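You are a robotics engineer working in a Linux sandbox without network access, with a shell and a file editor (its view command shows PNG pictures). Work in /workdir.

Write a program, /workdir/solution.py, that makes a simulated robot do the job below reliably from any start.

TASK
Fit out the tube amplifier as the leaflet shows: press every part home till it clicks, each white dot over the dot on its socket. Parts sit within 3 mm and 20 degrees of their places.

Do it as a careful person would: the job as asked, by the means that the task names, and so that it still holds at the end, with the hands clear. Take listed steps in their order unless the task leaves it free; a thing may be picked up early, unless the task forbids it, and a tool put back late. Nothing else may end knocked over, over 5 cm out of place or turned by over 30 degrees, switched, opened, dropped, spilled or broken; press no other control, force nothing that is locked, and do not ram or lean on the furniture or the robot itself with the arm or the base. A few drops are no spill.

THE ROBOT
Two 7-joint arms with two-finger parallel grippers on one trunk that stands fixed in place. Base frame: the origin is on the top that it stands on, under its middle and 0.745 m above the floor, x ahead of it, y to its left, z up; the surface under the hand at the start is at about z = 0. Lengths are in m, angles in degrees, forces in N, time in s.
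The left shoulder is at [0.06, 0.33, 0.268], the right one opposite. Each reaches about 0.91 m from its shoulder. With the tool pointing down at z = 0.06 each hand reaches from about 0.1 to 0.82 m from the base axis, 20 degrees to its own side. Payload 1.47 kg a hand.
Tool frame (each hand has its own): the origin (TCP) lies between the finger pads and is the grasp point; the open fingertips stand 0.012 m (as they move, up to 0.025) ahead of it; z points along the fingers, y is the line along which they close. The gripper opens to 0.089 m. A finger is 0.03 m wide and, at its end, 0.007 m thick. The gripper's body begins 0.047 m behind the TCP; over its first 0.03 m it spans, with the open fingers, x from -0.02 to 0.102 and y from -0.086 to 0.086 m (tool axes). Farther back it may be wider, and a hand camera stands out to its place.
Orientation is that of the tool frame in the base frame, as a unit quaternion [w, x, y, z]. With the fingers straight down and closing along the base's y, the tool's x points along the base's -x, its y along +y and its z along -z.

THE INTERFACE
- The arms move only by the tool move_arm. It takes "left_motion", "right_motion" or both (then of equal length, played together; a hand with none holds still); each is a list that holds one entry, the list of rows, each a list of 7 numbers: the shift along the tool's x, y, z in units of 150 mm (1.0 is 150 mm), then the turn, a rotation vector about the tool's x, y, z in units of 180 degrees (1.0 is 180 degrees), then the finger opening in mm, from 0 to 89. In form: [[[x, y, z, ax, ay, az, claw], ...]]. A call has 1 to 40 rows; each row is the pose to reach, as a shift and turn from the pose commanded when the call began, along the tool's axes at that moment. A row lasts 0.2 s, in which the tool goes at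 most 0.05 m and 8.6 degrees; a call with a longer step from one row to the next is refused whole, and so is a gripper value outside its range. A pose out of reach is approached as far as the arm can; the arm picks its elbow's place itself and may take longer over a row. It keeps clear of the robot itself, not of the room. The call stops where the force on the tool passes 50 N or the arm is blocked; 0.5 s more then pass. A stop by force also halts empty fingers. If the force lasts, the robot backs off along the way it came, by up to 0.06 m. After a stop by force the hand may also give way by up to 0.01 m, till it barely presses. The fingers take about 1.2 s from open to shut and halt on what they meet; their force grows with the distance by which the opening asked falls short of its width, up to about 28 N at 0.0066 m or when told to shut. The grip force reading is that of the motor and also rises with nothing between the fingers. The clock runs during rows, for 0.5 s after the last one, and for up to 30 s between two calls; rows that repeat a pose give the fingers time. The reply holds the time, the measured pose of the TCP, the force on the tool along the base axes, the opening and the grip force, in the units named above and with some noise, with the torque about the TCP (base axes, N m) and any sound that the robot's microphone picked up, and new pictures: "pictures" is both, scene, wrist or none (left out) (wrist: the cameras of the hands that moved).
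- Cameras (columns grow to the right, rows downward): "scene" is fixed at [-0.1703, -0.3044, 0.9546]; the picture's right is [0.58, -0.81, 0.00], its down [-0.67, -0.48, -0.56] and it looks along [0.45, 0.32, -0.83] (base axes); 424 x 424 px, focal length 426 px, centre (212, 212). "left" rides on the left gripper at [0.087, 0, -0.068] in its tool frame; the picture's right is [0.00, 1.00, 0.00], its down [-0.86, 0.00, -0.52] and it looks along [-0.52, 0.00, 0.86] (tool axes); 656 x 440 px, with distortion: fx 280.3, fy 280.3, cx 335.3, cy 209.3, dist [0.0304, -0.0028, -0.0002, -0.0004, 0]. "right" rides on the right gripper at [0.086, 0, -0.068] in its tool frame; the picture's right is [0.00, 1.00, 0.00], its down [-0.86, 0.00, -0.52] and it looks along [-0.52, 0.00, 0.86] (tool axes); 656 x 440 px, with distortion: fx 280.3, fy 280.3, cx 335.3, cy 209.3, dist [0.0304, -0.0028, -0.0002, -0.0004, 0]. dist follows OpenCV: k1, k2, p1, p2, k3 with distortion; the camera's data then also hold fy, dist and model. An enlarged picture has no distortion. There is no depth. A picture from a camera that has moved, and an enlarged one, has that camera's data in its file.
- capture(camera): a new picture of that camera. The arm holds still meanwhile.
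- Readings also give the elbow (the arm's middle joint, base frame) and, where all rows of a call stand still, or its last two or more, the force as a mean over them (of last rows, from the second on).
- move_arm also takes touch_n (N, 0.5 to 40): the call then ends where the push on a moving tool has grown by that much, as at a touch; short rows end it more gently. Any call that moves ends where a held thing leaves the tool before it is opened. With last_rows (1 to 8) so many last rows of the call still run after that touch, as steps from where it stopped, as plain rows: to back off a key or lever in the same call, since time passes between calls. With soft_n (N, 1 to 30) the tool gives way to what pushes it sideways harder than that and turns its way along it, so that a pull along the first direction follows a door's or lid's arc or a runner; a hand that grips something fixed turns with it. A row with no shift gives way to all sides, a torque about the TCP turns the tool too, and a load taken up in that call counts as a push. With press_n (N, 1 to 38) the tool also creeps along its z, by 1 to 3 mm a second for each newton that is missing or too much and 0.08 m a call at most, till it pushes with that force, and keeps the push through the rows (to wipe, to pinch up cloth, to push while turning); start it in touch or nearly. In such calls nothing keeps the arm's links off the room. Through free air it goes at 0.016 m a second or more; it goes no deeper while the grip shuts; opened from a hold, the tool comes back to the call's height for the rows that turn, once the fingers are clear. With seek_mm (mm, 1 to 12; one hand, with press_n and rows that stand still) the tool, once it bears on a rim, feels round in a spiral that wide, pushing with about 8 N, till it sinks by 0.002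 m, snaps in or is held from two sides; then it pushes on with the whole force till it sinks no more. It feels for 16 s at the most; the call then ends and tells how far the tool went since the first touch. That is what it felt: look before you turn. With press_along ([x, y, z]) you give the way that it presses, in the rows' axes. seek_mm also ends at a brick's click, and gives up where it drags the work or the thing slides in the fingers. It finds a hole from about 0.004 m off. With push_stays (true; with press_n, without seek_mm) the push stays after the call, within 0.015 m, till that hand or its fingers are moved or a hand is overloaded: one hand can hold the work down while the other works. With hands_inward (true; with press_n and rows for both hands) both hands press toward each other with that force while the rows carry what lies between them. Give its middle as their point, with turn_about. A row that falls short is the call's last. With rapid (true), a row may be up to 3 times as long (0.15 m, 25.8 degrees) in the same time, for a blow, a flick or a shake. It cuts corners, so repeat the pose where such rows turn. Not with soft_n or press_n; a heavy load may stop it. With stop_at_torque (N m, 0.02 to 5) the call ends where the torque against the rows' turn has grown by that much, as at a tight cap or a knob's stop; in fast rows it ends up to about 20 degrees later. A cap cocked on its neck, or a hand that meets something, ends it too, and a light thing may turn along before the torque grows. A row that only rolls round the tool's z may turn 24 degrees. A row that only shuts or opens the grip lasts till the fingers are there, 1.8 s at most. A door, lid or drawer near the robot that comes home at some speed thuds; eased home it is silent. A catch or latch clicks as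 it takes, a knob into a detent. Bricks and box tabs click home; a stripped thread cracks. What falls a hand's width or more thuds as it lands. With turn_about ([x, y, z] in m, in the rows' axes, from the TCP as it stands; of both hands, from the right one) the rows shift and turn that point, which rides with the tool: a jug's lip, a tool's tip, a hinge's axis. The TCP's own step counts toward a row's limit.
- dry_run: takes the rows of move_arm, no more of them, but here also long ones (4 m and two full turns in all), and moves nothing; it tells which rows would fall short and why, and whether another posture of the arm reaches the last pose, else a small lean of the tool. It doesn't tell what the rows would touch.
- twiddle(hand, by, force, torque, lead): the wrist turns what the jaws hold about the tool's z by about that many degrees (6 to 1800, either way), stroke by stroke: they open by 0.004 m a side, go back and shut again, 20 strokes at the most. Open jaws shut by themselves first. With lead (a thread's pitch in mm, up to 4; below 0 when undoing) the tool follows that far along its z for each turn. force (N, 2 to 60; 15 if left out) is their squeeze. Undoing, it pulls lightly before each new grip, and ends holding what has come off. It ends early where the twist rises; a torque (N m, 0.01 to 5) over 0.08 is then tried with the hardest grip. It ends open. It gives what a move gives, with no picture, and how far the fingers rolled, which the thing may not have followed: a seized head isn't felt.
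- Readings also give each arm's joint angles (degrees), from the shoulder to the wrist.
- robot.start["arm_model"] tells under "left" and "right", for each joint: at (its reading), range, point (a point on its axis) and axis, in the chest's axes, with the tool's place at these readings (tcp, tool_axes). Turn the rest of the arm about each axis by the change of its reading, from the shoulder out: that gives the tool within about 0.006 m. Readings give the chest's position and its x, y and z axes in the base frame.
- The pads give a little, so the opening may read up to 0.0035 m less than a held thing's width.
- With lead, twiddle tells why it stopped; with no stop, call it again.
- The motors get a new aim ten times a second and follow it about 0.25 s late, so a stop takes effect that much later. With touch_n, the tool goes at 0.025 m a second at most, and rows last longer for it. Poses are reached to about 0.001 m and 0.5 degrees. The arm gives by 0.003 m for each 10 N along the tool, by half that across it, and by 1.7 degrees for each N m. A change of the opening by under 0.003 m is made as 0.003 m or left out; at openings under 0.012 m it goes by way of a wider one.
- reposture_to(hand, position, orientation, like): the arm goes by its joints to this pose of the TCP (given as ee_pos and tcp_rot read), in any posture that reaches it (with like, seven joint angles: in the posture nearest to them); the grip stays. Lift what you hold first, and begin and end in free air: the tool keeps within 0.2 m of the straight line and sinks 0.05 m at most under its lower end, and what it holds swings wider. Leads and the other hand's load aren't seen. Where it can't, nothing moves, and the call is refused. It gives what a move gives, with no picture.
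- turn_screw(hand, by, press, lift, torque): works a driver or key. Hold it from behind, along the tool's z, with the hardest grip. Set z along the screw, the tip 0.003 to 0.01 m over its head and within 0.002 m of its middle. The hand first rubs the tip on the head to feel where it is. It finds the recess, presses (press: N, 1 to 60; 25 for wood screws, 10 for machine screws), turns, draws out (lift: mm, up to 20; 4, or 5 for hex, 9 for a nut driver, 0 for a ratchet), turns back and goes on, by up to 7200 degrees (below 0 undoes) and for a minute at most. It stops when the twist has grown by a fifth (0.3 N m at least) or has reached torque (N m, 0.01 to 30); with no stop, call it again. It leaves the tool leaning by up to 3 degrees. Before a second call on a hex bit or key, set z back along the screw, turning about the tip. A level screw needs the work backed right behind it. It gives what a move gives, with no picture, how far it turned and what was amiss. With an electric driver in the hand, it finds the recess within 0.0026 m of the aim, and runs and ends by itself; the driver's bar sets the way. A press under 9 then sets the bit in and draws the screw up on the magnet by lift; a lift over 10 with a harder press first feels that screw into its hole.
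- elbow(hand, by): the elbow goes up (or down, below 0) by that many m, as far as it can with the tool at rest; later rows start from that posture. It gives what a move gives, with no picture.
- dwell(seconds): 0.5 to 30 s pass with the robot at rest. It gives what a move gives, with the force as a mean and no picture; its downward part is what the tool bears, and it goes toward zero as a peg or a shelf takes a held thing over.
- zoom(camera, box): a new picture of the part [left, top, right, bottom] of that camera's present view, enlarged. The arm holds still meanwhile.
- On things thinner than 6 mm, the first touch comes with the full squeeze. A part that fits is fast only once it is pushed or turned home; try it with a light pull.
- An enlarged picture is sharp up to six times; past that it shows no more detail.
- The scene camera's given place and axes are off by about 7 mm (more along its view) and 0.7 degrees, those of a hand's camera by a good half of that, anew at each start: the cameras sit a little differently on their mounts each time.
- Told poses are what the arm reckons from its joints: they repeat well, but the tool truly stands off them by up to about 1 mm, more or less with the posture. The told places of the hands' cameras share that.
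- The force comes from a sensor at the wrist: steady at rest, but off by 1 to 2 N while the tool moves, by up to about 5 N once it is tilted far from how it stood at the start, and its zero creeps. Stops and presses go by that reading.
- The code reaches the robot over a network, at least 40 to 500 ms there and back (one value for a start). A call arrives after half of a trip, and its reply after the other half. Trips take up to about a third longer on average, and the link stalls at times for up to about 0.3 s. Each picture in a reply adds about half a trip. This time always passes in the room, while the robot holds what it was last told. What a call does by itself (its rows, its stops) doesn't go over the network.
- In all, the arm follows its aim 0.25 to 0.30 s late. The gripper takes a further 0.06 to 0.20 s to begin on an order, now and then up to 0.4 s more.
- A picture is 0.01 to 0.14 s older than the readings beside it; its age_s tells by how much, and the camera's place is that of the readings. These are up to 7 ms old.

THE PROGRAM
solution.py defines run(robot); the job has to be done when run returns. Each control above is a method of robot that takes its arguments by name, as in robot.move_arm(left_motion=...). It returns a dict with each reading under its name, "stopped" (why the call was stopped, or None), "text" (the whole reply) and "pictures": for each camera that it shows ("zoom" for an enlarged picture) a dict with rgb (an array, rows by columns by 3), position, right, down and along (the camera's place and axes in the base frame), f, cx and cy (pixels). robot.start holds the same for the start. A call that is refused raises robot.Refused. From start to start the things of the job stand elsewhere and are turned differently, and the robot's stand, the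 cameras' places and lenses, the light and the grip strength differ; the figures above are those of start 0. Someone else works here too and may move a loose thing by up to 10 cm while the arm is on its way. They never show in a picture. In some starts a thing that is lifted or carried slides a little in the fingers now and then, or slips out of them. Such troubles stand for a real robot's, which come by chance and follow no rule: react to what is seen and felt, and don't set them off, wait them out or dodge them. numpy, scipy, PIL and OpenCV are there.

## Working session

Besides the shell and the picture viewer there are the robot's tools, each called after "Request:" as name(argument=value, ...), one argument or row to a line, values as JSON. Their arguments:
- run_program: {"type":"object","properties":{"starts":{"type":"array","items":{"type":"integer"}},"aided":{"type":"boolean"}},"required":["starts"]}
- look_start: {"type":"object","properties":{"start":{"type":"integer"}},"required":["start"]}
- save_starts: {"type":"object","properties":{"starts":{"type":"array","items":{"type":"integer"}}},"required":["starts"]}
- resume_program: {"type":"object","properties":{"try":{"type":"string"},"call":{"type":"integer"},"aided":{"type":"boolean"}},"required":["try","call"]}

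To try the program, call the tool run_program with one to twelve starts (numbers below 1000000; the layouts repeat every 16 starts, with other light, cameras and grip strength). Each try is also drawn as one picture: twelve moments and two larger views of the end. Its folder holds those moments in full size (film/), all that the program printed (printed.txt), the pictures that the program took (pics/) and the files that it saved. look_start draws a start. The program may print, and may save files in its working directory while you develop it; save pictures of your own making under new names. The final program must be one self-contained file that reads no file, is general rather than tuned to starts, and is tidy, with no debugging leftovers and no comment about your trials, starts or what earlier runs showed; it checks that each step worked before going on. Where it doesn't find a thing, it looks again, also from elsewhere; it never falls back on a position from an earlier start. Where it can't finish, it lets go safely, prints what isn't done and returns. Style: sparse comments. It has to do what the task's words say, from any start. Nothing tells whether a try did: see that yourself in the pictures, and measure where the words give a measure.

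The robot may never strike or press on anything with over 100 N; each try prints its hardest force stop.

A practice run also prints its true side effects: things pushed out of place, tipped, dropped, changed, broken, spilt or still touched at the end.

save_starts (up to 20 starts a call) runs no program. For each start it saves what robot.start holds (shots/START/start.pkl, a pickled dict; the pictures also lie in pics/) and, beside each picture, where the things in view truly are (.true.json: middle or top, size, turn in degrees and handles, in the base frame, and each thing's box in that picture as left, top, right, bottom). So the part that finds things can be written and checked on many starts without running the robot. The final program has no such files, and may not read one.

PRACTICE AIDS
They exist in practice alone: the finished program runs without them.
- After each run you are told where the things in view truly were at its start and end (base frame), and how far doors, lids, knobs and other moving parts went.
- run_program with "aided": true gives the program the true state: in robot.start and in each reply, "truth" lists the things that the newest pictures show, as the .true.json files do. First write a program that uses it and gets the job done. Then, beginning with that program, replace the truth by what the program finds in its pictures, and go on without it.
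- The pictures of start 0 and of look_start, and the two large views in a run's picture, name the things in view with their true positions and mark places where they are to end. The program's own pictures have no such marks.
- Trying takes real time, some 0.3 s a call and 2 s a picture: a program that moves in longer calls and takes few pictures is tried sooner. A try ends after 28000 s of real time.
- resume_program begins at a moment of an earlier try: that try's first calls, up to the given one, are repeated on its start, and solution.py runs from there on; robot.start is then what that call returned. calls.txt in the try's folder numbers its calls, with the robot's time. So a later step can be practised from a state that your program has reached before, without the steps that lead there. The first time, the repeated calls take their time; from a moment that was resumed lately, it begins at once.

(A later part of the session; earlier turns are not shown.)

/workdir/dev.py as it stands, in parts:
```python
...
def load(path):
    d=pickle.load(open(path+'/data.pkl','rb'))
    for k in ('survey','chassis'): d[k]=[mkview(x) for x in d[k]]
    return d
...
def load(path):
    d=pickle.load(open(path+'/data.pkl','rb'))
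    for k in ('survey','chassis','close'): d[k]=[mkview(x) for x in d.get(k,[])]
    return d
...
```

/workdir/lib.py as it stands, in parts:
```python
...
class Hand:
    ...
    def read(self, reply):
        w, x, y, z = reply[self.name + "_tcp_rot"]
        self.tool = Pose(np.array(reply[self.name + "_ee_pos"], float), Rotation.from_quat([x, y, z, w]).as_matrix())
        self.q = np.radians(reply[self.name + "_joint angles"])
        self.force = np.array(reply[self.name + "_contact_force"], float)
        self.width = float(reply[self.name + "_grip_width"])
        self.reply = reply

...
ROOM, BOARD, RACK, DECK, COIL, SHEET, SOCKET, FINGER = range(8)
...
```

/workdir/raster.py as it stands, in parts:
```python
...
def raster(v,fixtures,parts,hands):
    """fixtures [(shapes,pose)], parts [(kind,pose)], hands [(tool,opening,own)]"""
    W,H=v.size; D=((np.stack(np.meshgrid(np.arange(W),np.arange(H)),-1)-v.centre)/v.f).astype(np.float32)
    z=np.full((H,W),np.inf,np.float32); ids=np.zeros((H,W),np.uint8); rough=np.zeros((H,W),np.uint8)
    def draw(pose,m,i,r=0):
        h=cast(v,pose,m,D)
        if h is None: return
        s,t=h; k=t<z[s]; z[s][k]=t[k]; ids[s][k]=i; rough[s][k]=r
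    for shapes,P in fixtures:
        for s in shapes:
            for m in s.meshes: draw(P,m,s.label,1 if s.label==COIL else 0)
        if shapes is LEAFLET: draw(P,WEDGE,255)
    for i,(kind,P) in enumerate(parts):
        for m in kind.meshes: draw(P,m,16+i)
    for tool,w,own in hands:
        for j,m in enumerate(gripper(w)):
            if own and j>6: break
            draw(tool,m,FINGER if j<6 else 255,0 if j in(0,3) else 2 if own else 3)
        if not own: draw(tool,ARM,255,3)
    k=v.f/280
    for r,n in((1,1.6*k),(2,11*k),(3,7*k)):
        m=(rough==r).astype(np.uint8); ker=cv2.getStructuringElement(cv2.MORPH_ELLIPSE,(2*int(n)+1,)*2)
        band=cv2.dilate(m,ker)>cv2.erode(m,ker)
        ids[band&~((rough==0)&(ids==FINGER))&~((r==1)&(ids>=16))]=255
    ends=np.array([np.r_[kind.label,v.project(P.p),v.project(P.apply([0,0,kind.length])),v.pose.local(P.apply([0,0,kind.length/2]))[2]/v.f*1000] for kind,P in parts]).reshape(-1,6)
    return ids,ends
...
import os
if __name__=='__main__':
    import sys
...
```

View /workdir/tmp/m.png

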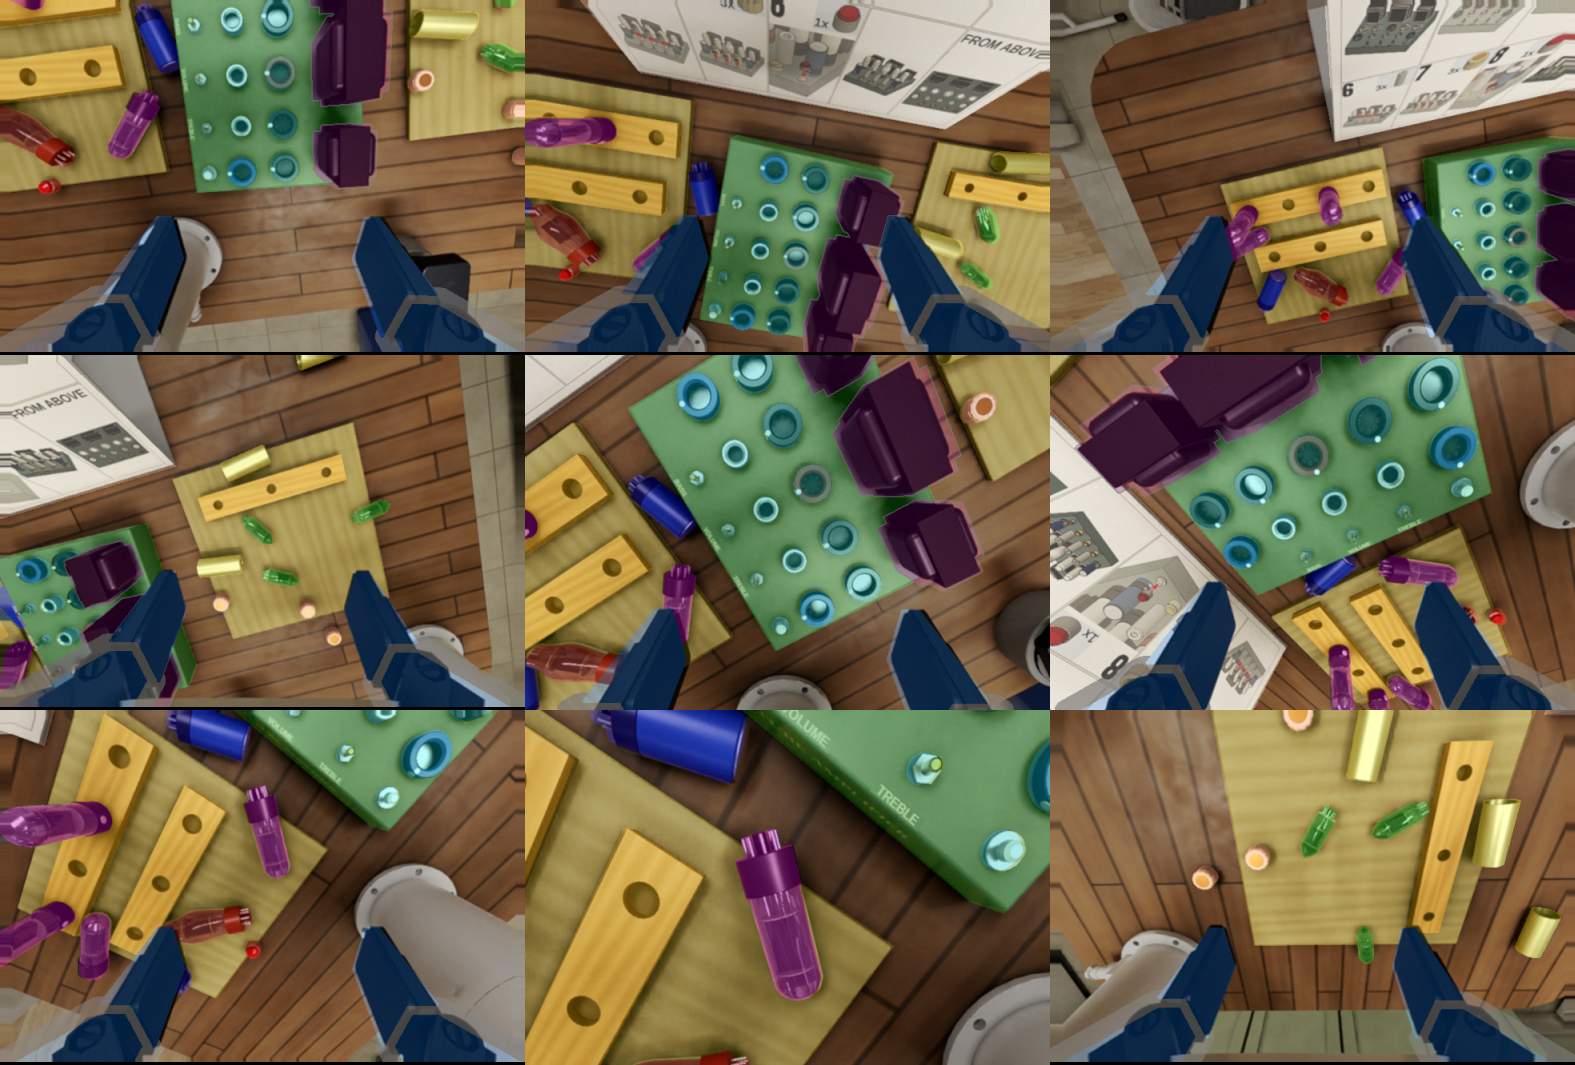

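```bash
cd /workdir && python3 - <<'E'
s=open('raster.py').read()
s=s.replace("0 if j in(0,3) else 2 if own else 3","4 if j in(0,3) else 2 if own else 3").replace("((1,1.6*k),(2,11*k),(3,7*k))","((1,1.6*k),(2,11*k),(3,7*k),(4,2.5*k))")
s=s.replace("ids[band&~((rough==0)&(ids==FINGER))&~((r==1)&(ids>=16))]=255","ids[band&~((rough==4)&(r!=4))&~((r in(1,3))&(ids>=16)&(ids<255))]=255")
open('raster.py','w').write(s)
E
export OMP_NUM_THREADS=1; (python3 raster.py $(seq 0 15) & python3 raster.py $(seq 16 31); wait); du -sh ds
cat > train.py <<'E'
import os; os.environ['OMP_NUM_THREADS']=os.environ['OPENBLAS_NUM_THREADS']='1'
import numpy as np, cv2, pickle, glob, sys, time, multiprocessing as mp
from scipy.linalg.blas import sgemm
cv2.setNumThreads(0); F=np.float32
NC=15; WID=[24,32,32,32,32]; ENC=[1,1,2,1,1]; UNIT=16.
def shapes():
    S=[(9,12,WID[0])]
    for i,w in enumerate(WID):
        if i: S.append((1,4*WID[i-1],w))
        S+=[(9,w,w)]*ENC[i]
    for i in (3,2,1,0): S+=[(1,WID[i+1],WID[i]),(9,WID[i],WID[i])]
    return S+[(1,WID[0],NC+4)]
SH=shapes(); SIZES=[t*a*b+b for t,a,b in SH]; OFF=np.r_[0,np.cumsum(SIZES)]
def split(v): return [(v[o:o+t*a*b].reshape(t,a,b),v[o+t*a*b:o+t*a*b+b]) for o,(t,a,b) in zip(OFF,SH)]
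def padded(x):
    H,W,C=x.shape; p=np.zeros((H+3,W+2,C),F); p[1:H+1,1:W+1]=x; return p.reshape(-1,C)
def c3(p,w,H,W):
    n=H*(W+2); y=np.empty((n,w.shape[2]),F)
    for a in range(0,n,1024):
        b=min(n,a+1024); yt=y[a:b].T
        for t in range(9):
            o=t//3*(W+2)+t%3; sgemm(1.,w[t].T,p[a+o:b+o].T,1. if t else 0.,yt,overwrite_c=1)
    return y.reshape(H,W+2,-1)[:,:W]
def fold(x): H,W,C=x.shape; return x.reshape(H//2,2,W//2,2,C).transpose(0,2,1,3,4).reshape(H//2,W//2,4*C)
def unfold(x): H,W,C=x.shape; return x.reshape(H,W,2,2,C//4).transpose(0,2,1,3,4).reshape(2*H,2*W,C//4)
def forward(P,img):
    tape=[]; it=iter(range(len(P)))
    def conv(x):
        i=next(it); w,b=P[i]; H,W,C=x.shape
        if len(w)==9: p=padded(x); y=c3(p,w[:],H,W)+b
        else: p=x.reshape(-1,C); y=(p@w[0]+b).reshape(H,W,-1)
        tape.append(p); return y
    acts=[]
    def relu(x): np.maximum(x,0,out=x); acts.append(x); return x
    x=relu(conv(fold(img))); skips=[]
    for i in range(5):
        if i: x=relu(conv(fold(x)))
        for _ in range(ENC[i]): y=conv(x); y+=x; x=relu(y)
        skips.append(x)
    for i in (3,2,1,0):
        x=relu(skips[i]+conv(x).repeat(2,0).repeat(2,1)); y=conv(x); y+=x; x=relu(y)
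    return conv(x),tape,acts
def backward(P,PT,G,d,tape,acts):
    idx=[len(P)]
    def conv(d,need=True):
        idx[0]-=1; i=idx[0]; w,_=P[i]; gw,gb=G[i]; p=tape[i]; H,W,C=d.shape
        if len(w)==1:
            d2=d.reshape(-1,C); gw[0]+=p.T@d2; gb+=np.ones(len(d2),F)@d2; return (d2@w[0].T).reshape(H,W,-1)
        q=padded(d); n=H*(W+2); gb+=np.ones(len(q),F)@q
        for a in range(0,n,1024):
            b=min(n,a+1024); qt=q[W+3+a:W+3+b].T
            for t in range(9):
                o=t//3*(W+2)+t%3; sgemm(1.,qt,p[a+o:b+o].T,1.,gw[t].T,trans_b=1,overwrite_c=1)
        return c3(q,PT[i],H,W) if need else None
    def relu(d): return d*(acts.pop()>0)
    d=conv(d); ds=[]
    for i in range(4):
        d=relu(d); d=relu(d+conv(d)); ds.append(d)
        d=conv(d[::2,::2]+d[1::2,::2]+d[::2,1::2]+d[1::2,1::2])
    for i in (4,3,2,1,0):
        if i<4: d=d+ds[i]
        for _ in range(ENC[i]): d=relu(d); d=d+conv(d)
        if i: d=unfold(conv(relu(d)))
    conv(relu(d),False)
def prep(rgb): return (np.sqrt(rgb.astype(F))*F(.25)-F(2.6))
class Data:
    def __init__(s,pats):
        s.groups=[]
        for pat,w in pats:
            items=[]
            for f in sorted(glob.glob(f'/workdir/ds/{pat}.pkl')):
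                mm=np.memmap(f[:-3]+'bin',np.uint8,'r')
                for m in pickle.load(open(f,'rb')): m['a']=np.asarray(mm[m['at']:m['at']+np.prod(m['shape'])]).reshape(m['shape']); items.append(m)
            if items: s.groups.append((items,w))
        s.p=np.array([w for _,w in s.groups]); s.p=s.p/s.p.sum()
    def pick(s,r):
        g=s.groups[r.choice(len(s.groups),p=s.p)][0]; return g[r.integers(len(g))]
    def crop(s,r,m,c,mmpx,S,target=None,jit=.3):
        target=target or np.exp(r.uniform(np.log(.5),np.log(1.6))); k=np.clip(mmpx/target,.55,1.35); a=r.uniform(0,7)
        A=k*np.array([[np.cos(a),-np.sin(a)],[np.sin(a),np.cos(a)]])*(1+r.normal(0,.03,2))*[r.choice([-1,1]),1]
        M=np.c_[A,S/2+r.uniform(-jit,jit,2)*S-A@c]
        rgb=cv2.warpAffine(m['a'],M,(S,S),flags=cv2.INTER_CUBIC if r.random()<.6 else cv2.INTER_LINEAR,borderMode=cv2.BORDER_REFLECT)[...,:3].astype(F)
        ids=cv2.warpAffine(m['a'],M,(S,S),flags=cv2.INTER_NEAREST,borderValue=(0,0,0,254))[...,3].copy()
        if (ids==254).any(): rgb[ids==254]=r.uniform(0,255,3); ids[ids==254]=255
        e=m['ends'].copy(); e[:,1:3]=e[:,1:3]@A.T+M[:,2]; e[:,3:5]=e[:,3:5]@A.T+M[:,2]
        return rgb,ids,e,mmpx/k
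    def part(s,r,m):
        w=(m['vis']*m['ends'][:,5]**2>120)*(m['ends'][:,5]<2.1)*m.get('focus',1)
        if w.sum()==0: return None
        w=w*np.array([2,1,1.3,1.3,1.5,1.3,2.5])[m['ends'][:,0].astype(int)-8]
        i=r.choice(len(w),p=w/w.sum()); e=m['ends'][i]; return i,(e[1:3]+e[3:5])/2,e[5]
    def sample(s,r,S=160):
        m=s.pick(r); u=r.random(); p=s.part(r,m) if u<.62 else None; H,W,_=m['shape']
        if p: c,mm=np.clip(p[1],30,[W-30,H-30]),p[2]
        elif u<.76 and len(m['sock']): c,mm=m['sock'][r.integers(len(m['sock']))].astype(float),m['scale']
        else: c,mm=r.uniform(50,[W-50,H-50]),m['scale']
        rgb,ids,ends,mm=s.crop(r,m,c,mm,S)
        if r.random()<.15:
            k=cv2.GaussianBlur((ids==0).astype(F),(0,0),1.)[...,None]
            rgb=rgb*(1-k)+k*(rgb[...,r.permutation(3)]*r.uniform(.4,1.5,3).astype(F)+F(r.uniform(0,40)))
        if r.random()<.35:
            for _ in range(r.integers(1,4)):
                n=s.pick(r); p=s.part(r,n)
                if not p or p[2]/mm>1.35 or p[2]/mm<.5: continue
                a,b,e,_=s.crop(r,n,p[1],p[2],S,mm,.4); k=(b==16+p[0])
                if (cv2.dilate(k.astype(np.uint8),np.ones((5,5),np.uint8))&((b==255)|(b==7))).sum()>8: continue
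                sh=cv2.blur(k.astype(F),(9,9)); rgb*=(1-F(r.uniform(0,.6))*np.roll(sh,r.integers(-3,4,2),(0,1)))[...,None]
                al=cv2.GaussianBlur(k.astype(F),(3,3),.6)[...,None]; rgb=rgb*(1-al)+a*al
                ids[k]=16+len(ends); ends=np.vstack([ends,e[p[0]]])
        g=np.exp(r.normal(0,.16)+r.normal(0,.05,3)).astype(F); gam=F(np.exp(r.normal(0,.12)))
        rgb=255*(np.maximum(rgb,0)/255*g)**gam
        grey=rgb@np.full((3,1),1/3,F); rgb=grey+(rgb-grey)*F(np.exp(r.normal(0,.13)))
        if r.random()<.3: rgb=cv2.GaussianBlur(rgb,(0,0),r.uniform(.4,1.))
        if r.random()<.6: rgb+=r.standard_normal(rgb.shape,F)*F(r.uniform(0,5))
        return np.clip(rgb,0,255),ids,ends
CW=np.array([1,1,1.3,1,1,1,4,.7,3,3,3,4,3,5,6],F); EYE=np.eye(NC+1,dtype=F)[:,:NC]
def loss(out,ids,ends):
    lut=np.full(256,NC); lut[:8]=range(8); lut[16:16+len(ends)]=ends[:,0]; c=lut[ids]
    T=(EYE[c[::2,::2]]+EYE[c[1::2,::2]]+EYE[c[::2,1::2]]+EYE[c[1::2,1::2]])*F(.25); mass=T@np.ones(NC,F)
    w=cv2.dilate(T@CW,np.ones((5,5),np.uint8))*(mass>.9)
    z=out[...,:NC]; e=np.exp(np.clip(z-z.max(-1,keepdims=True),-40,0)); p=e/(e@np.ones(NC,F))[...,None]; n=F(w.size)
    d=np.zeros_like(out); d[...,:NC]=(p-T)*(w/n)[...,None]; l1=-(w*((T*np.log(p+1e-7))@np.ones(NC,F))).sum()/n
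    i=ids[::2,::2]; k=(i==ids[1::2,1::2])&(i>=16)&(i<255); l2=0
    if k.any():
        j=i[k]-16; yy,xx=np.nonzero(k); u=np.stack([xx,yy]*2,1)*2+.5; t=(ends[j,1:5]-u)/UNIT
        area=np.bincount(j)[j]; size=np.hypot(*(ends[j,1:3]-ends[j,3:5]).T)+20/ends[j,5].clip(.6,1.3)
        ww=(.02*np.minimum(area,25)/25/area*np.sqrt(60/size))[:,None]; er=out[k][:,NC:]-t; rt=np.sqrt(er**2+.01)
        l2=(ww*(rt-.1)).sum(); dd=d[k]; dd[:,NC:]=ww*er/rt; d[k]=dd
    return d,l1,l2
def newton(G):
    X=G/(np.linalg.norm(G)+1e-9); tr=X.shape[0]>X.shape[1]; X=X.T if tr else X
    for _ in range(5): A=X@X.T; X=3.4445*X+(-4.775*A+2.0315*A@A)@X
    return X.T if tr else X
def quant(v,step=.22):
    q=v.copy(); ints=[]; sc=[]
    for i,(w,b) in enumerate(split(q)):
        s=np.float16(np.maximum(w.std()*(step if 0<i<len(SH)-1 else .04),np.abs(w).max()/127)).astype(F); n=np.round(w/s); w[:]=n*s; ints.append(n.astype(np.int8)); sc.append(s)
    return q,ints,sc
def work(W,Gs,seed,pats,B,conn):
    r=np.random.default_rng(seed); D=Data(pats); P=split(W); G=split(Gs)
    def step():
        Gs[:]=0; PT=[np.ascontiguousarray(w[::-1].transpose(0,2,1)) for w,_ in P]; L=np.zeros(2)
        for _ in range(B):
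            rgb,ids,ends=D.sample(r); out,tape,acts=forward(P,prep(rgb)); d,a,b=loss(out,ids,ends); backward(P,PT,G,d,tape,acts); L+=a,b
        return L/B
    if conn is None: return step
    while conn.recv(): conn.send(step())
if __name__=='__main__':
    name,init,steps,lr,pats=sys.argv[1],sys.argv[2],int(sys.argv[3]),float(sys.argv[4]),eval(sys.argv[5]); B=4
    N=OFF[-1]; W,G0,G1=[np.frombuffer(mp.RawArray('f',int(N)),F) for _ in range(3)]; r=np.random.default_rng(); V=np.zeros(N,F)
    if init=='-':
        for i,(w,b) in enumerate(split(V)):
            t,a,c=w.shape; w[:]=r.normal(0,np.sqrt(2/(t*a))*(.3 if t==9 and i else .1 if i==len(SH)-1 else .7),w.shape)
    else: V[:]=np.load(init)
    a,b=mp.Pipe(); pr=mp.Process(target=work,args=(W,G1,r.integers(1<<30),pats,B,b),daemon=True); pr.start(); step=work(W,G0,r.integers(1<<30),pats,B,None)
    M=np.zeros(N,F); M2=np.zeros(N,F); t0=time.time(); acc=[]; gn=None
    for it in range(1,steps+1):
        f=it/steps; W[:]=quant(V)[0] if f>.93 else V
        a.send(1); L=(step()+a.recv())/2; g=(G0+G1)/(2*B); acc.append(L)
        n=np.linalg.norm(g); gn=n if gn is None else .98*gn+.02*min(n,2*gn); g*=min(1,2*gn/n)
        l=lr*min(1,it/100)*min(1,(1-f)/.6+.01); M=.95*M+.05*g; M2=.995*M2+.005*g*g; U=.95*M+.05*g
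        A=(U/(1-.95**it)/(np.sqrt(M2/(1-.995**it))+1e-9)).astype(F)
        for i,((w,bb),(u,_),(aw,ab)) in enumerate(zip(split(V),split(U),split(A))):
            t,ci,co=w.shape; bb-=l*.5*ab
            if i==len(SH)-1: w-=l*.5*aw
            else: w*=1-l*.015; w-=l*newton(u.reshape(-1,co)).reshape(w.shape)
        if it%500==0 or it==50:
            print(it,np.mean(acc,0).round(4),round(time.time()-t0),flush=True); acc=[]; np.save(f'/workdir/tmp/{name}.npy',V)
    a.send(0); np.save(f'/workdir/tmp/{name}.npy',V)
E
python3 - <<'E'
import sys; sys.path.insert(0,'/workdir')
from train import *
print(OFF[-1]); r=np.random.default_rng(0); D=Data([('a*',1)])
V=r.normal(0,.06,OFF[-1]).astype(F); P=split(V); G=np.zeros_like(V)
rgb,ids,ends=D.sample(r)
t=time.time(); out,tape,acts=forward(P,prep(rgb)); t1=time.time(); d,a,b=loss(out,ids,ends); t2=time.time()
backward(P,[np.ascontiguousarray(w[::-1].transpose(0,2,1)) for w,_ in P],split(G),d,tape,acts); print(t1-t,t2-t1,time.time()-t2)
for i in (0,3,8,14,len(SH)-1):
    e=np.zeros_like(V); e[OFF[i]:OFF[i+1]]=G[OFF[i]:OFF[i+1]]; e*=.002/np.linalg.norm(e)
    f=lambda v:sum(loss(forward(split(v),prep(rgb))[0],ids,ends)[1:]); print(i,(f(V+e)-f(V-e))/2,G@e)
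t=time.time(); S=[D.sample(r) for _ in range(50)]; print((time.time()-t)/50)
E
```

```text
1021M	ds
106939
0.005784511566162109 0.0017631053924560547 0.0059967041015625
0 0.0030352076099022796 0.003036457
3 0.0004477351440326238 0.00044836098
8 1.76146998858151e-05 1.7679877e-05
14 0.00010044494370919921 0.00010046219
19 0.0038385780273952896 0.0038384814
0.002255067825317383
```

```bash
cd /workdir && ls && cat train.py
```

```text
build.py
dev.py
ds
exp
label0.py
label1.py
lib.py
mont.py
pics
raster.py
refine.py
runs
shots
solution.py
src
start0
tmp
train.py
import os; os.environ['OMP_NUM_THREADS']=os.environ['OPENBLAS_NUM_THREADS']='1'
import numpy as np, cv2, pickle, glob, sys, time, multiprocessing as mp
from scipy.linalg.blas import sgemm
cv2.setNumThreads(0); F=np.float32
NC=15; WID=[24,32,32,32,32]; ENC=[1,1,2,1,1]; UNIT=16.
def shapes():
    S=[(9,12,WID[0])]
    for i,w in enumerate(WID):
        if i: S.append((1,4*WID[i-1],w))
        S+=[(9,w,w)]*ENC[i]
    for i in (3,2,1,0): S+=[(1,WID[i+1],WID[i]),(9,WID[i],WID[i])]
    return S+[(1,WID[0],NC+4)]
SH=shapes(); SIZES=[t*a*b+b for t,a,b in SH]; OFF=np.r_[0,np.cumsum(SIZES)]
def split(v): return [(v[o:o+t*a*b].reshape(t,a,b),v[o+t*a*b:o+t*a*b+b]) for o,(t,a,b) in zip(OFF,SH)]
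def padded(x):
    H,W,C=x.shape; p=np.zeros((H+3,W+2,C),F); p[1:H+1,1:W+1]=x; return p.reshape(-1,C)
def c3(p,w,H,W):
    n=H*(W+2); y=np.empty((n,w.shape[2]),F)
    for a in range(0,n,1024):
        b=min(n,a+1024); yt=y[a:b].T
        for t in range(9):
            o=t//3*(W+2)+t%3; sgemm(1.,w[t].T,p[a+o:b+o].T,1. if t else 0.,yt,overwrite_c=1)
    return y.reshape(H,W+2,-1)[:,:W]
def fold(x): H,W,C=x.shape; return x.reshape(H//2,2,W//2,2,C).transpose(0,2,1,3,4).reshape(H//2,W//2,4*C)
def unfold(x): H,W,C=x.shape; return x.reshape(H,W,2,2,C//4).transpose(0,2,1,3,4).reshape(2*H,2*W,C//4)
def forward(P,img):
    tape=[]; it=iter(range(len(P)))
    def conv(x):
        i=next(it); w,b=P[i]; H,W,C=x.shape
        if len(w)==9: p=padded(x); y=c3(p,w[:],H,W)+b
        else: p=x.reshape(-1,C); y=(p@w[0]+b).reshape(H,W,-1)
        tape.append(p); return y
    acts=[]
    def relu(x): np.maximum(x,0,out=x); acts.append(x); return x
    x=relu(conv(fold(img))); skips=[]
    for i in range(5):
        if i: x=relu(conv(fold(x)))
        for _ in range(ENC[i]): y=conv(x); y+=x; x=relu(y)
        skips.append(x)
    for i in (3,2,1,0):
        x=relu(skips[i]+conv(x).repeat(2,0).repeat(2,1)); y=conv(x); y+=x; x=relu(y)
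    return conv(x),tape,acts
def backward(P,PT,G,d,tape,acts):
    idx=[len(P)]
    def conv(d,need=True):
        idx[0]-=1; i=idx[0]; w,_=P[i]; gw,gb=G[i]; p=tape[i]; H,W,C=d.shape
        if len(w)==1:
            d2=d.reshape(-1,C); gw[0]+=p.T@d2; gb+=np.ones(len(d2),F)@d2; return (d2@w[0].T).reshape(H,W,-1)
        q=padded(d); n=H*(W+2); gb+=np.ones(len(q),F)@q
        for a in range(0,n,1024):
            b=min(n,a+1024); qt=q[W+3+a:W+3+b].T
            for t in range(9):
                o=t//3*(W+2)+t%3; sgemm(1.,qt,p[a+o:b+o].T,1.,gw[t].T,trans_b=1,overwrite_c=1)
        return c3(q,PT[i],H,W) if need else None
    def relu(d): return d*(acts.pop()>0)
    d=conv(d); ds=[]
    for i in range(4):
        d=relu(d); d=relu(d+conv(d)); ds.append(d)
        d=conv(d[::2,::2]+d[1::2,::2]+d[::2,1::2]+d[1::2,1::2])
    for i in (4,3,2,1,0):
        if i<4: d=d+ds[i]
        for _ in range(ENC[i]): d=relu(d); d=d+conv(d)
        if i: d=unfold(conv(relu(d)))
    conv(relu(d),False)
def prep(rgb): return (np.sqrt(rgb.astype(F))*F(.25)-F(2.6))
class Data:
    def __init__(s,pats):
        s.groups=[]
        for pat,w in pats:
            items=[]
            for f in sorted(glob.glob(f'/workdir/ds/{pat}.pkl')):
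                mm=np.memmap(f[:-3]+'bin',np.uint8,'r')
                for m in pickle.load(open(f,'rb')): m['a']=np.asarray(mm[m['at']:m['at']+np.prod(m['shape'])]).reshape(m['shape']); items.append(m)
            if items: s.groups.append((items,w))
        s.p=np.array([w for _,w in s.groups]); s.p=s.p/s.p.sum()
    def pick(s,r):
        g=s.groups[r.choice(len(s.groups),p=s.p)][0]; return g[r.integers(len(g))]
    def crop(s,r,m,c,mmpx,S,target=None,jit=.3):
        target=target or np.exp(r.uniform(np.log(.5),np.log(1.6))); k=np.clip(mmpx/target,.55,1.35); a=r.uniform(0,7)
        A=k*np.array([[np.cos(a),-np.sin(a)],[np.sin(a),np.cos(a)]])*(1+r.normal(0,.03,2))*[r.choice([-1,1]),1]
        M=np.c_[A,S/2+r.uniform(-jit,jit,2)*S-A@c]
        rgb=cv2.warpAffine(m['a'],M,(S,S),flags=cv2.INTER_CUBIC if r.random()<.6 else cv2.INTER_LINEAR,borderMode=cv2.BORDER_REFLECT)[...,:3].astype(F)
        ids=cv2.warpAffine(m['a'],M,(S,S),flags=cv2.INTER_NEAREST,borderValue=(0,0,0,254))[...,3].copy()
        if (ids==254).any(): rgb[ids==254]=r.uniform(0,255,3); ids[ids==254]=255
        e=m['ends'].copy(); e[:,1:3]=e[:,1:3]@A.T+M[:,2]; e[:,3:5]=e[:,3:5]@A.T+M[:,2]
        return rgb,ids,e,mmpx/k
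    def part(s,r,m):
        w=(m['vis']*m['ends'][:,5]**2>120)*(m['ends'][:,5]<2.1)*m.get('focus',1)
        if w.sum()==0: return None
        w=w*np.array([2,1,1.3,1.3,1.5,1.3,2.5])[m['ends'][:,0].astype(int)-8]
        i=r.choice(len(w),p=w/w.sum()); e=m['ends'][i]; return i,(e[1:3]+e[3:5])/2,e[5]
    def sample(s,r,S=160):
        m=s.pick(r); u=r.random(); p=s.part(r,m) if u<.62 else None; H,W,_=m['shape']
        if p: c,mm=np.clip(p[1],30,[W-30,H-30]),p[2]
        elif u<.76 and len(m['sock']): c,mm=m['sock'][r.integers(len(m['sock']))].astype(float),m['scale']
        else: c,mm=r.uniform(50,[W-50,H-50]),m['scale']
        rgb,ids,ends,mm=s.crop(r,m,c,mm,S)
        if r.random()<.15:
            k=cv2.GaussianBlur((ids==0).astype(F),(0,0),1.)[...,None]
            rgb=rgb*(1-k)+k*(rgb[...,r.permutation(3)]*r.uniform(.4,1.5,3).astype(F)+F(r.uniform(0,40)))
        if r.random()<.35:
            for _ in range(r.integers(1,4)):
                n=s.pick(r); p=s.part(r,n)
                if not p or p[2]/mm>1.35 or p[2]/mm<.5: continue
                a,b,e,_=s.crop(r,n,p[1],p[2],S,mm,.4); k=(b==16+p[0])
                if (cv2.dilate(k.astype(np.uint8),np.ones((5,5),np.uint8))&((b==255)|(b==7))).sum()>8: continue
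                sh=cv2.blur(k.astype(F),(9,9)); rgb*=(1-F(r.uniform(0,.6))*np.roll(sh,r.integers(-3,4,2),(0,1)))[...,None]
                al=cv2.GaussianBlur(k.astype(F),(3,3),.6)[...,None]; rgb=rgb*(1-al)+a*al
                ids[k]=16+len(ends); ends=np.vstack([ends,e[p[0]]])
        g=np.exp(r.normal(0,.16)+r.normal(0,.05,3)).astype(F); gam=F(np.exp(r.normal(0,.12)))
        rgb=255*(np.maximum(rgb,0)/255*g)**gam
        grey=rgb@np.full((3,1),1/3,F); rgb=grey+(rgb-grey)*F(np.exp(r.normal(0,.13)))
        if r.random()<.3: rgb=cv2.GaussianBlur(rgb,(0,0),r.uniform(.4,1.))
        if r.random()<.6: rgb+=r.standard_normal(rgb.shape,F)*F(r.uniform(0,5))
        return np.clip(rgb,0,255),ids,ends
CW=np.array([1,1,1.3,1,1,1,4,.7,3,3,3,4,3,5,6],F); EYE=np.eye(NC+1,dtype=F)[:,:NC]
def loss(out,ids,ends):
    lut=np.full(256,NC); lut[:8]=range(8); lut[16:16+len(ends)]=ends[:,0]; c=lut[ids]
    T=(EYE[c[::2,::2]]+EYE[c[1::2,::2]]+EYE[c[::2,1::2]]+EYE[c[1::2,1::2]])*F(.25); mass=T@np.ones(NC,F)
    w=cv2.dilate(T@CW,np.ones((5,5),np.uint8))*(mass>.9)
    z=out[...,:NC]; e=np.exp(np.clip(z-z.max(-1,keepdims=True),-40,0)); p=e/(e@np.ones(NC,F))[...,None]; n=F(w.size)
    d=np.zeros_like(out); d[...,:NC]=(p-T)*(w/n)[...,None]; l1=-(w*((T*np.log(p+1e-7))@np.ones(NC,F))).sum()/n
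    i=ids[::2,::2]; k=(i==ids[1::2,1::2])&(i>=16)&(i<255); l2=0
    if k.any():
        j=i[k]-16; yy,xx=np.nonzero(k); u=np.stack([xx,yy]*2,1)*2+.5; t=(ends[j,1:5]-u)/UNIT
        area=np.bincount(j)[j]; size=np.hypot(*(ends[j,1:3]-ends[j,3:5]).T)+20/ends[j,5].clip(.6,1.3)
        ww=(.02*np.minimum(area,25)/25/area*np.sqrt(60/size))[:,None]; er=out[k][:,NC:]-t; rt=np.sqrt(er**2+.01)
        l2=(ww*(rt-.1)).sum(); dd=d[k]; dd[:,NC:]=ww*er/rt; d[k]=dd
    return d,l1,l2
def newton(G):
    X=G/(np.linalg.norm(G)+1e-9); tr=X.shape[0]>X.shape[1]; X=X.T if tr else X
    for _ in range(5): A=X@X.T; X=3.4445*X+(-4.775*A+2.0315*A@A)@X
    return X.T if tr else X
def quant(v,step=.22):
    q=v.copy(); ints=[]; sc=[]
    for i,(w,b) in enumerate(split(q)):
        s=np.float16(np.maximum(w.std()*(step if 0<i<len(SH)-1 else .04),np.abs(w).max()/127)).astype(F); n=np.round(w/s); w[:]=n*s; ints.append(n.astype(np.int8)); sc.append(s)
    return q,ints,sc
def work(W,Gs,seed,pats,B,conn):
    r=np.random.default_rng(seed); D=Data(pats); P=split(W); G=split(Gs)
    def step():
        Gs[:]=0; PT=[np.ascontiguousarray(w[::-1].transpose(0,2,1)) for w,_ in P]; L=np.zeros(2)
        for _ in range(B):
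            rgb,ids,ends=D.sample(r); out,tape,acts=forward(P,prep(rgb)); d,a,b=loss(out,ids,ends); backward(P,PT,G,d,tape,acts); L+=a,b
        return L/B
    if conn is None: return step
    while conn.recv(): conn.send(step())
if __name__=='__main__':
    name,init,steps,lr,pats=sys.argv[1],sys.argv[2],int(sys.argv[3]),float(sys.argv[4]),eval(sys.argv[5]); B=4
    N=OFF[-1]; W,G0,G1=[np.frombuffer(mp.RawArray('f',int(N)),F) for _ in range(3)]; r=np.random.default_rng(); V=np.zeros(N,F)
    if init=='-':
        for i,(w,b) in enumerate(split(V)):
            t,a,c=w.shape; w[:]=r.normal(0,np.sqrt(2/(t*a))*(.3 if t==9 and i else .1 if i==len(SH)-1 else .7),w.shape)
    else: V[:]=np.load(init)
    a,b=mp.Pipe(); pr=mp.Process(target=work,args=(W,G1,r.integers(1<<30),pats,B,b),daemon=True); pr.start(); step=work(W,G0,r.integers(1<<30),pats,B,None)
    M=np.zeros(N,F); M2=np.zeros(N,F); t0=time.time(); acc=[]; gn=None
    for it in range(1,steps+1):
        f=it/steps; W[:]=quant(V)[0] if f>.93 else V
        a.send(1); L=(step()+a.recv())/2; g=(G0+G1)/(2*B); acc.append(L)
        n=np.linalg.norm(g); gn=n if gn is None else .98*gn+.02*min(n,2*gn); g*=min(1,2*gn/n)
        l=lr*min(1,it/100)*min(1,(1-f)/.6+.01); M=.95*M+.05*g; M2=.995*M2+.005*g*g; U=.95*M+.05*g
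        A=(U/(1-.95**it)/(np.sqrt(M2/(1-.995**it))+1e-9)).astype(F)
        for i,((w,bb),(u,_),(aw,ab)) in enumerate(zip(split(V),split(U),split(A))):
            t,ci,co=w.shape; bb-=l*.5*ab
            if i==len(SH)-1: w-=l*.5*aw
            else: w*=1-l*.015; w-=l*newton(u.reshape(-1,co)).reshape(w.shape)
        if it%500==0 or it==50:
            print(it,np.mean(acc,0).round(4),round(time.time()-t0),flush=True); acc=[]; np.save(f'/workdir/tmp/{name}.npy',V)
    a.send(0); np.save(f'/workdir/tmp/{name}.npy',V)
```

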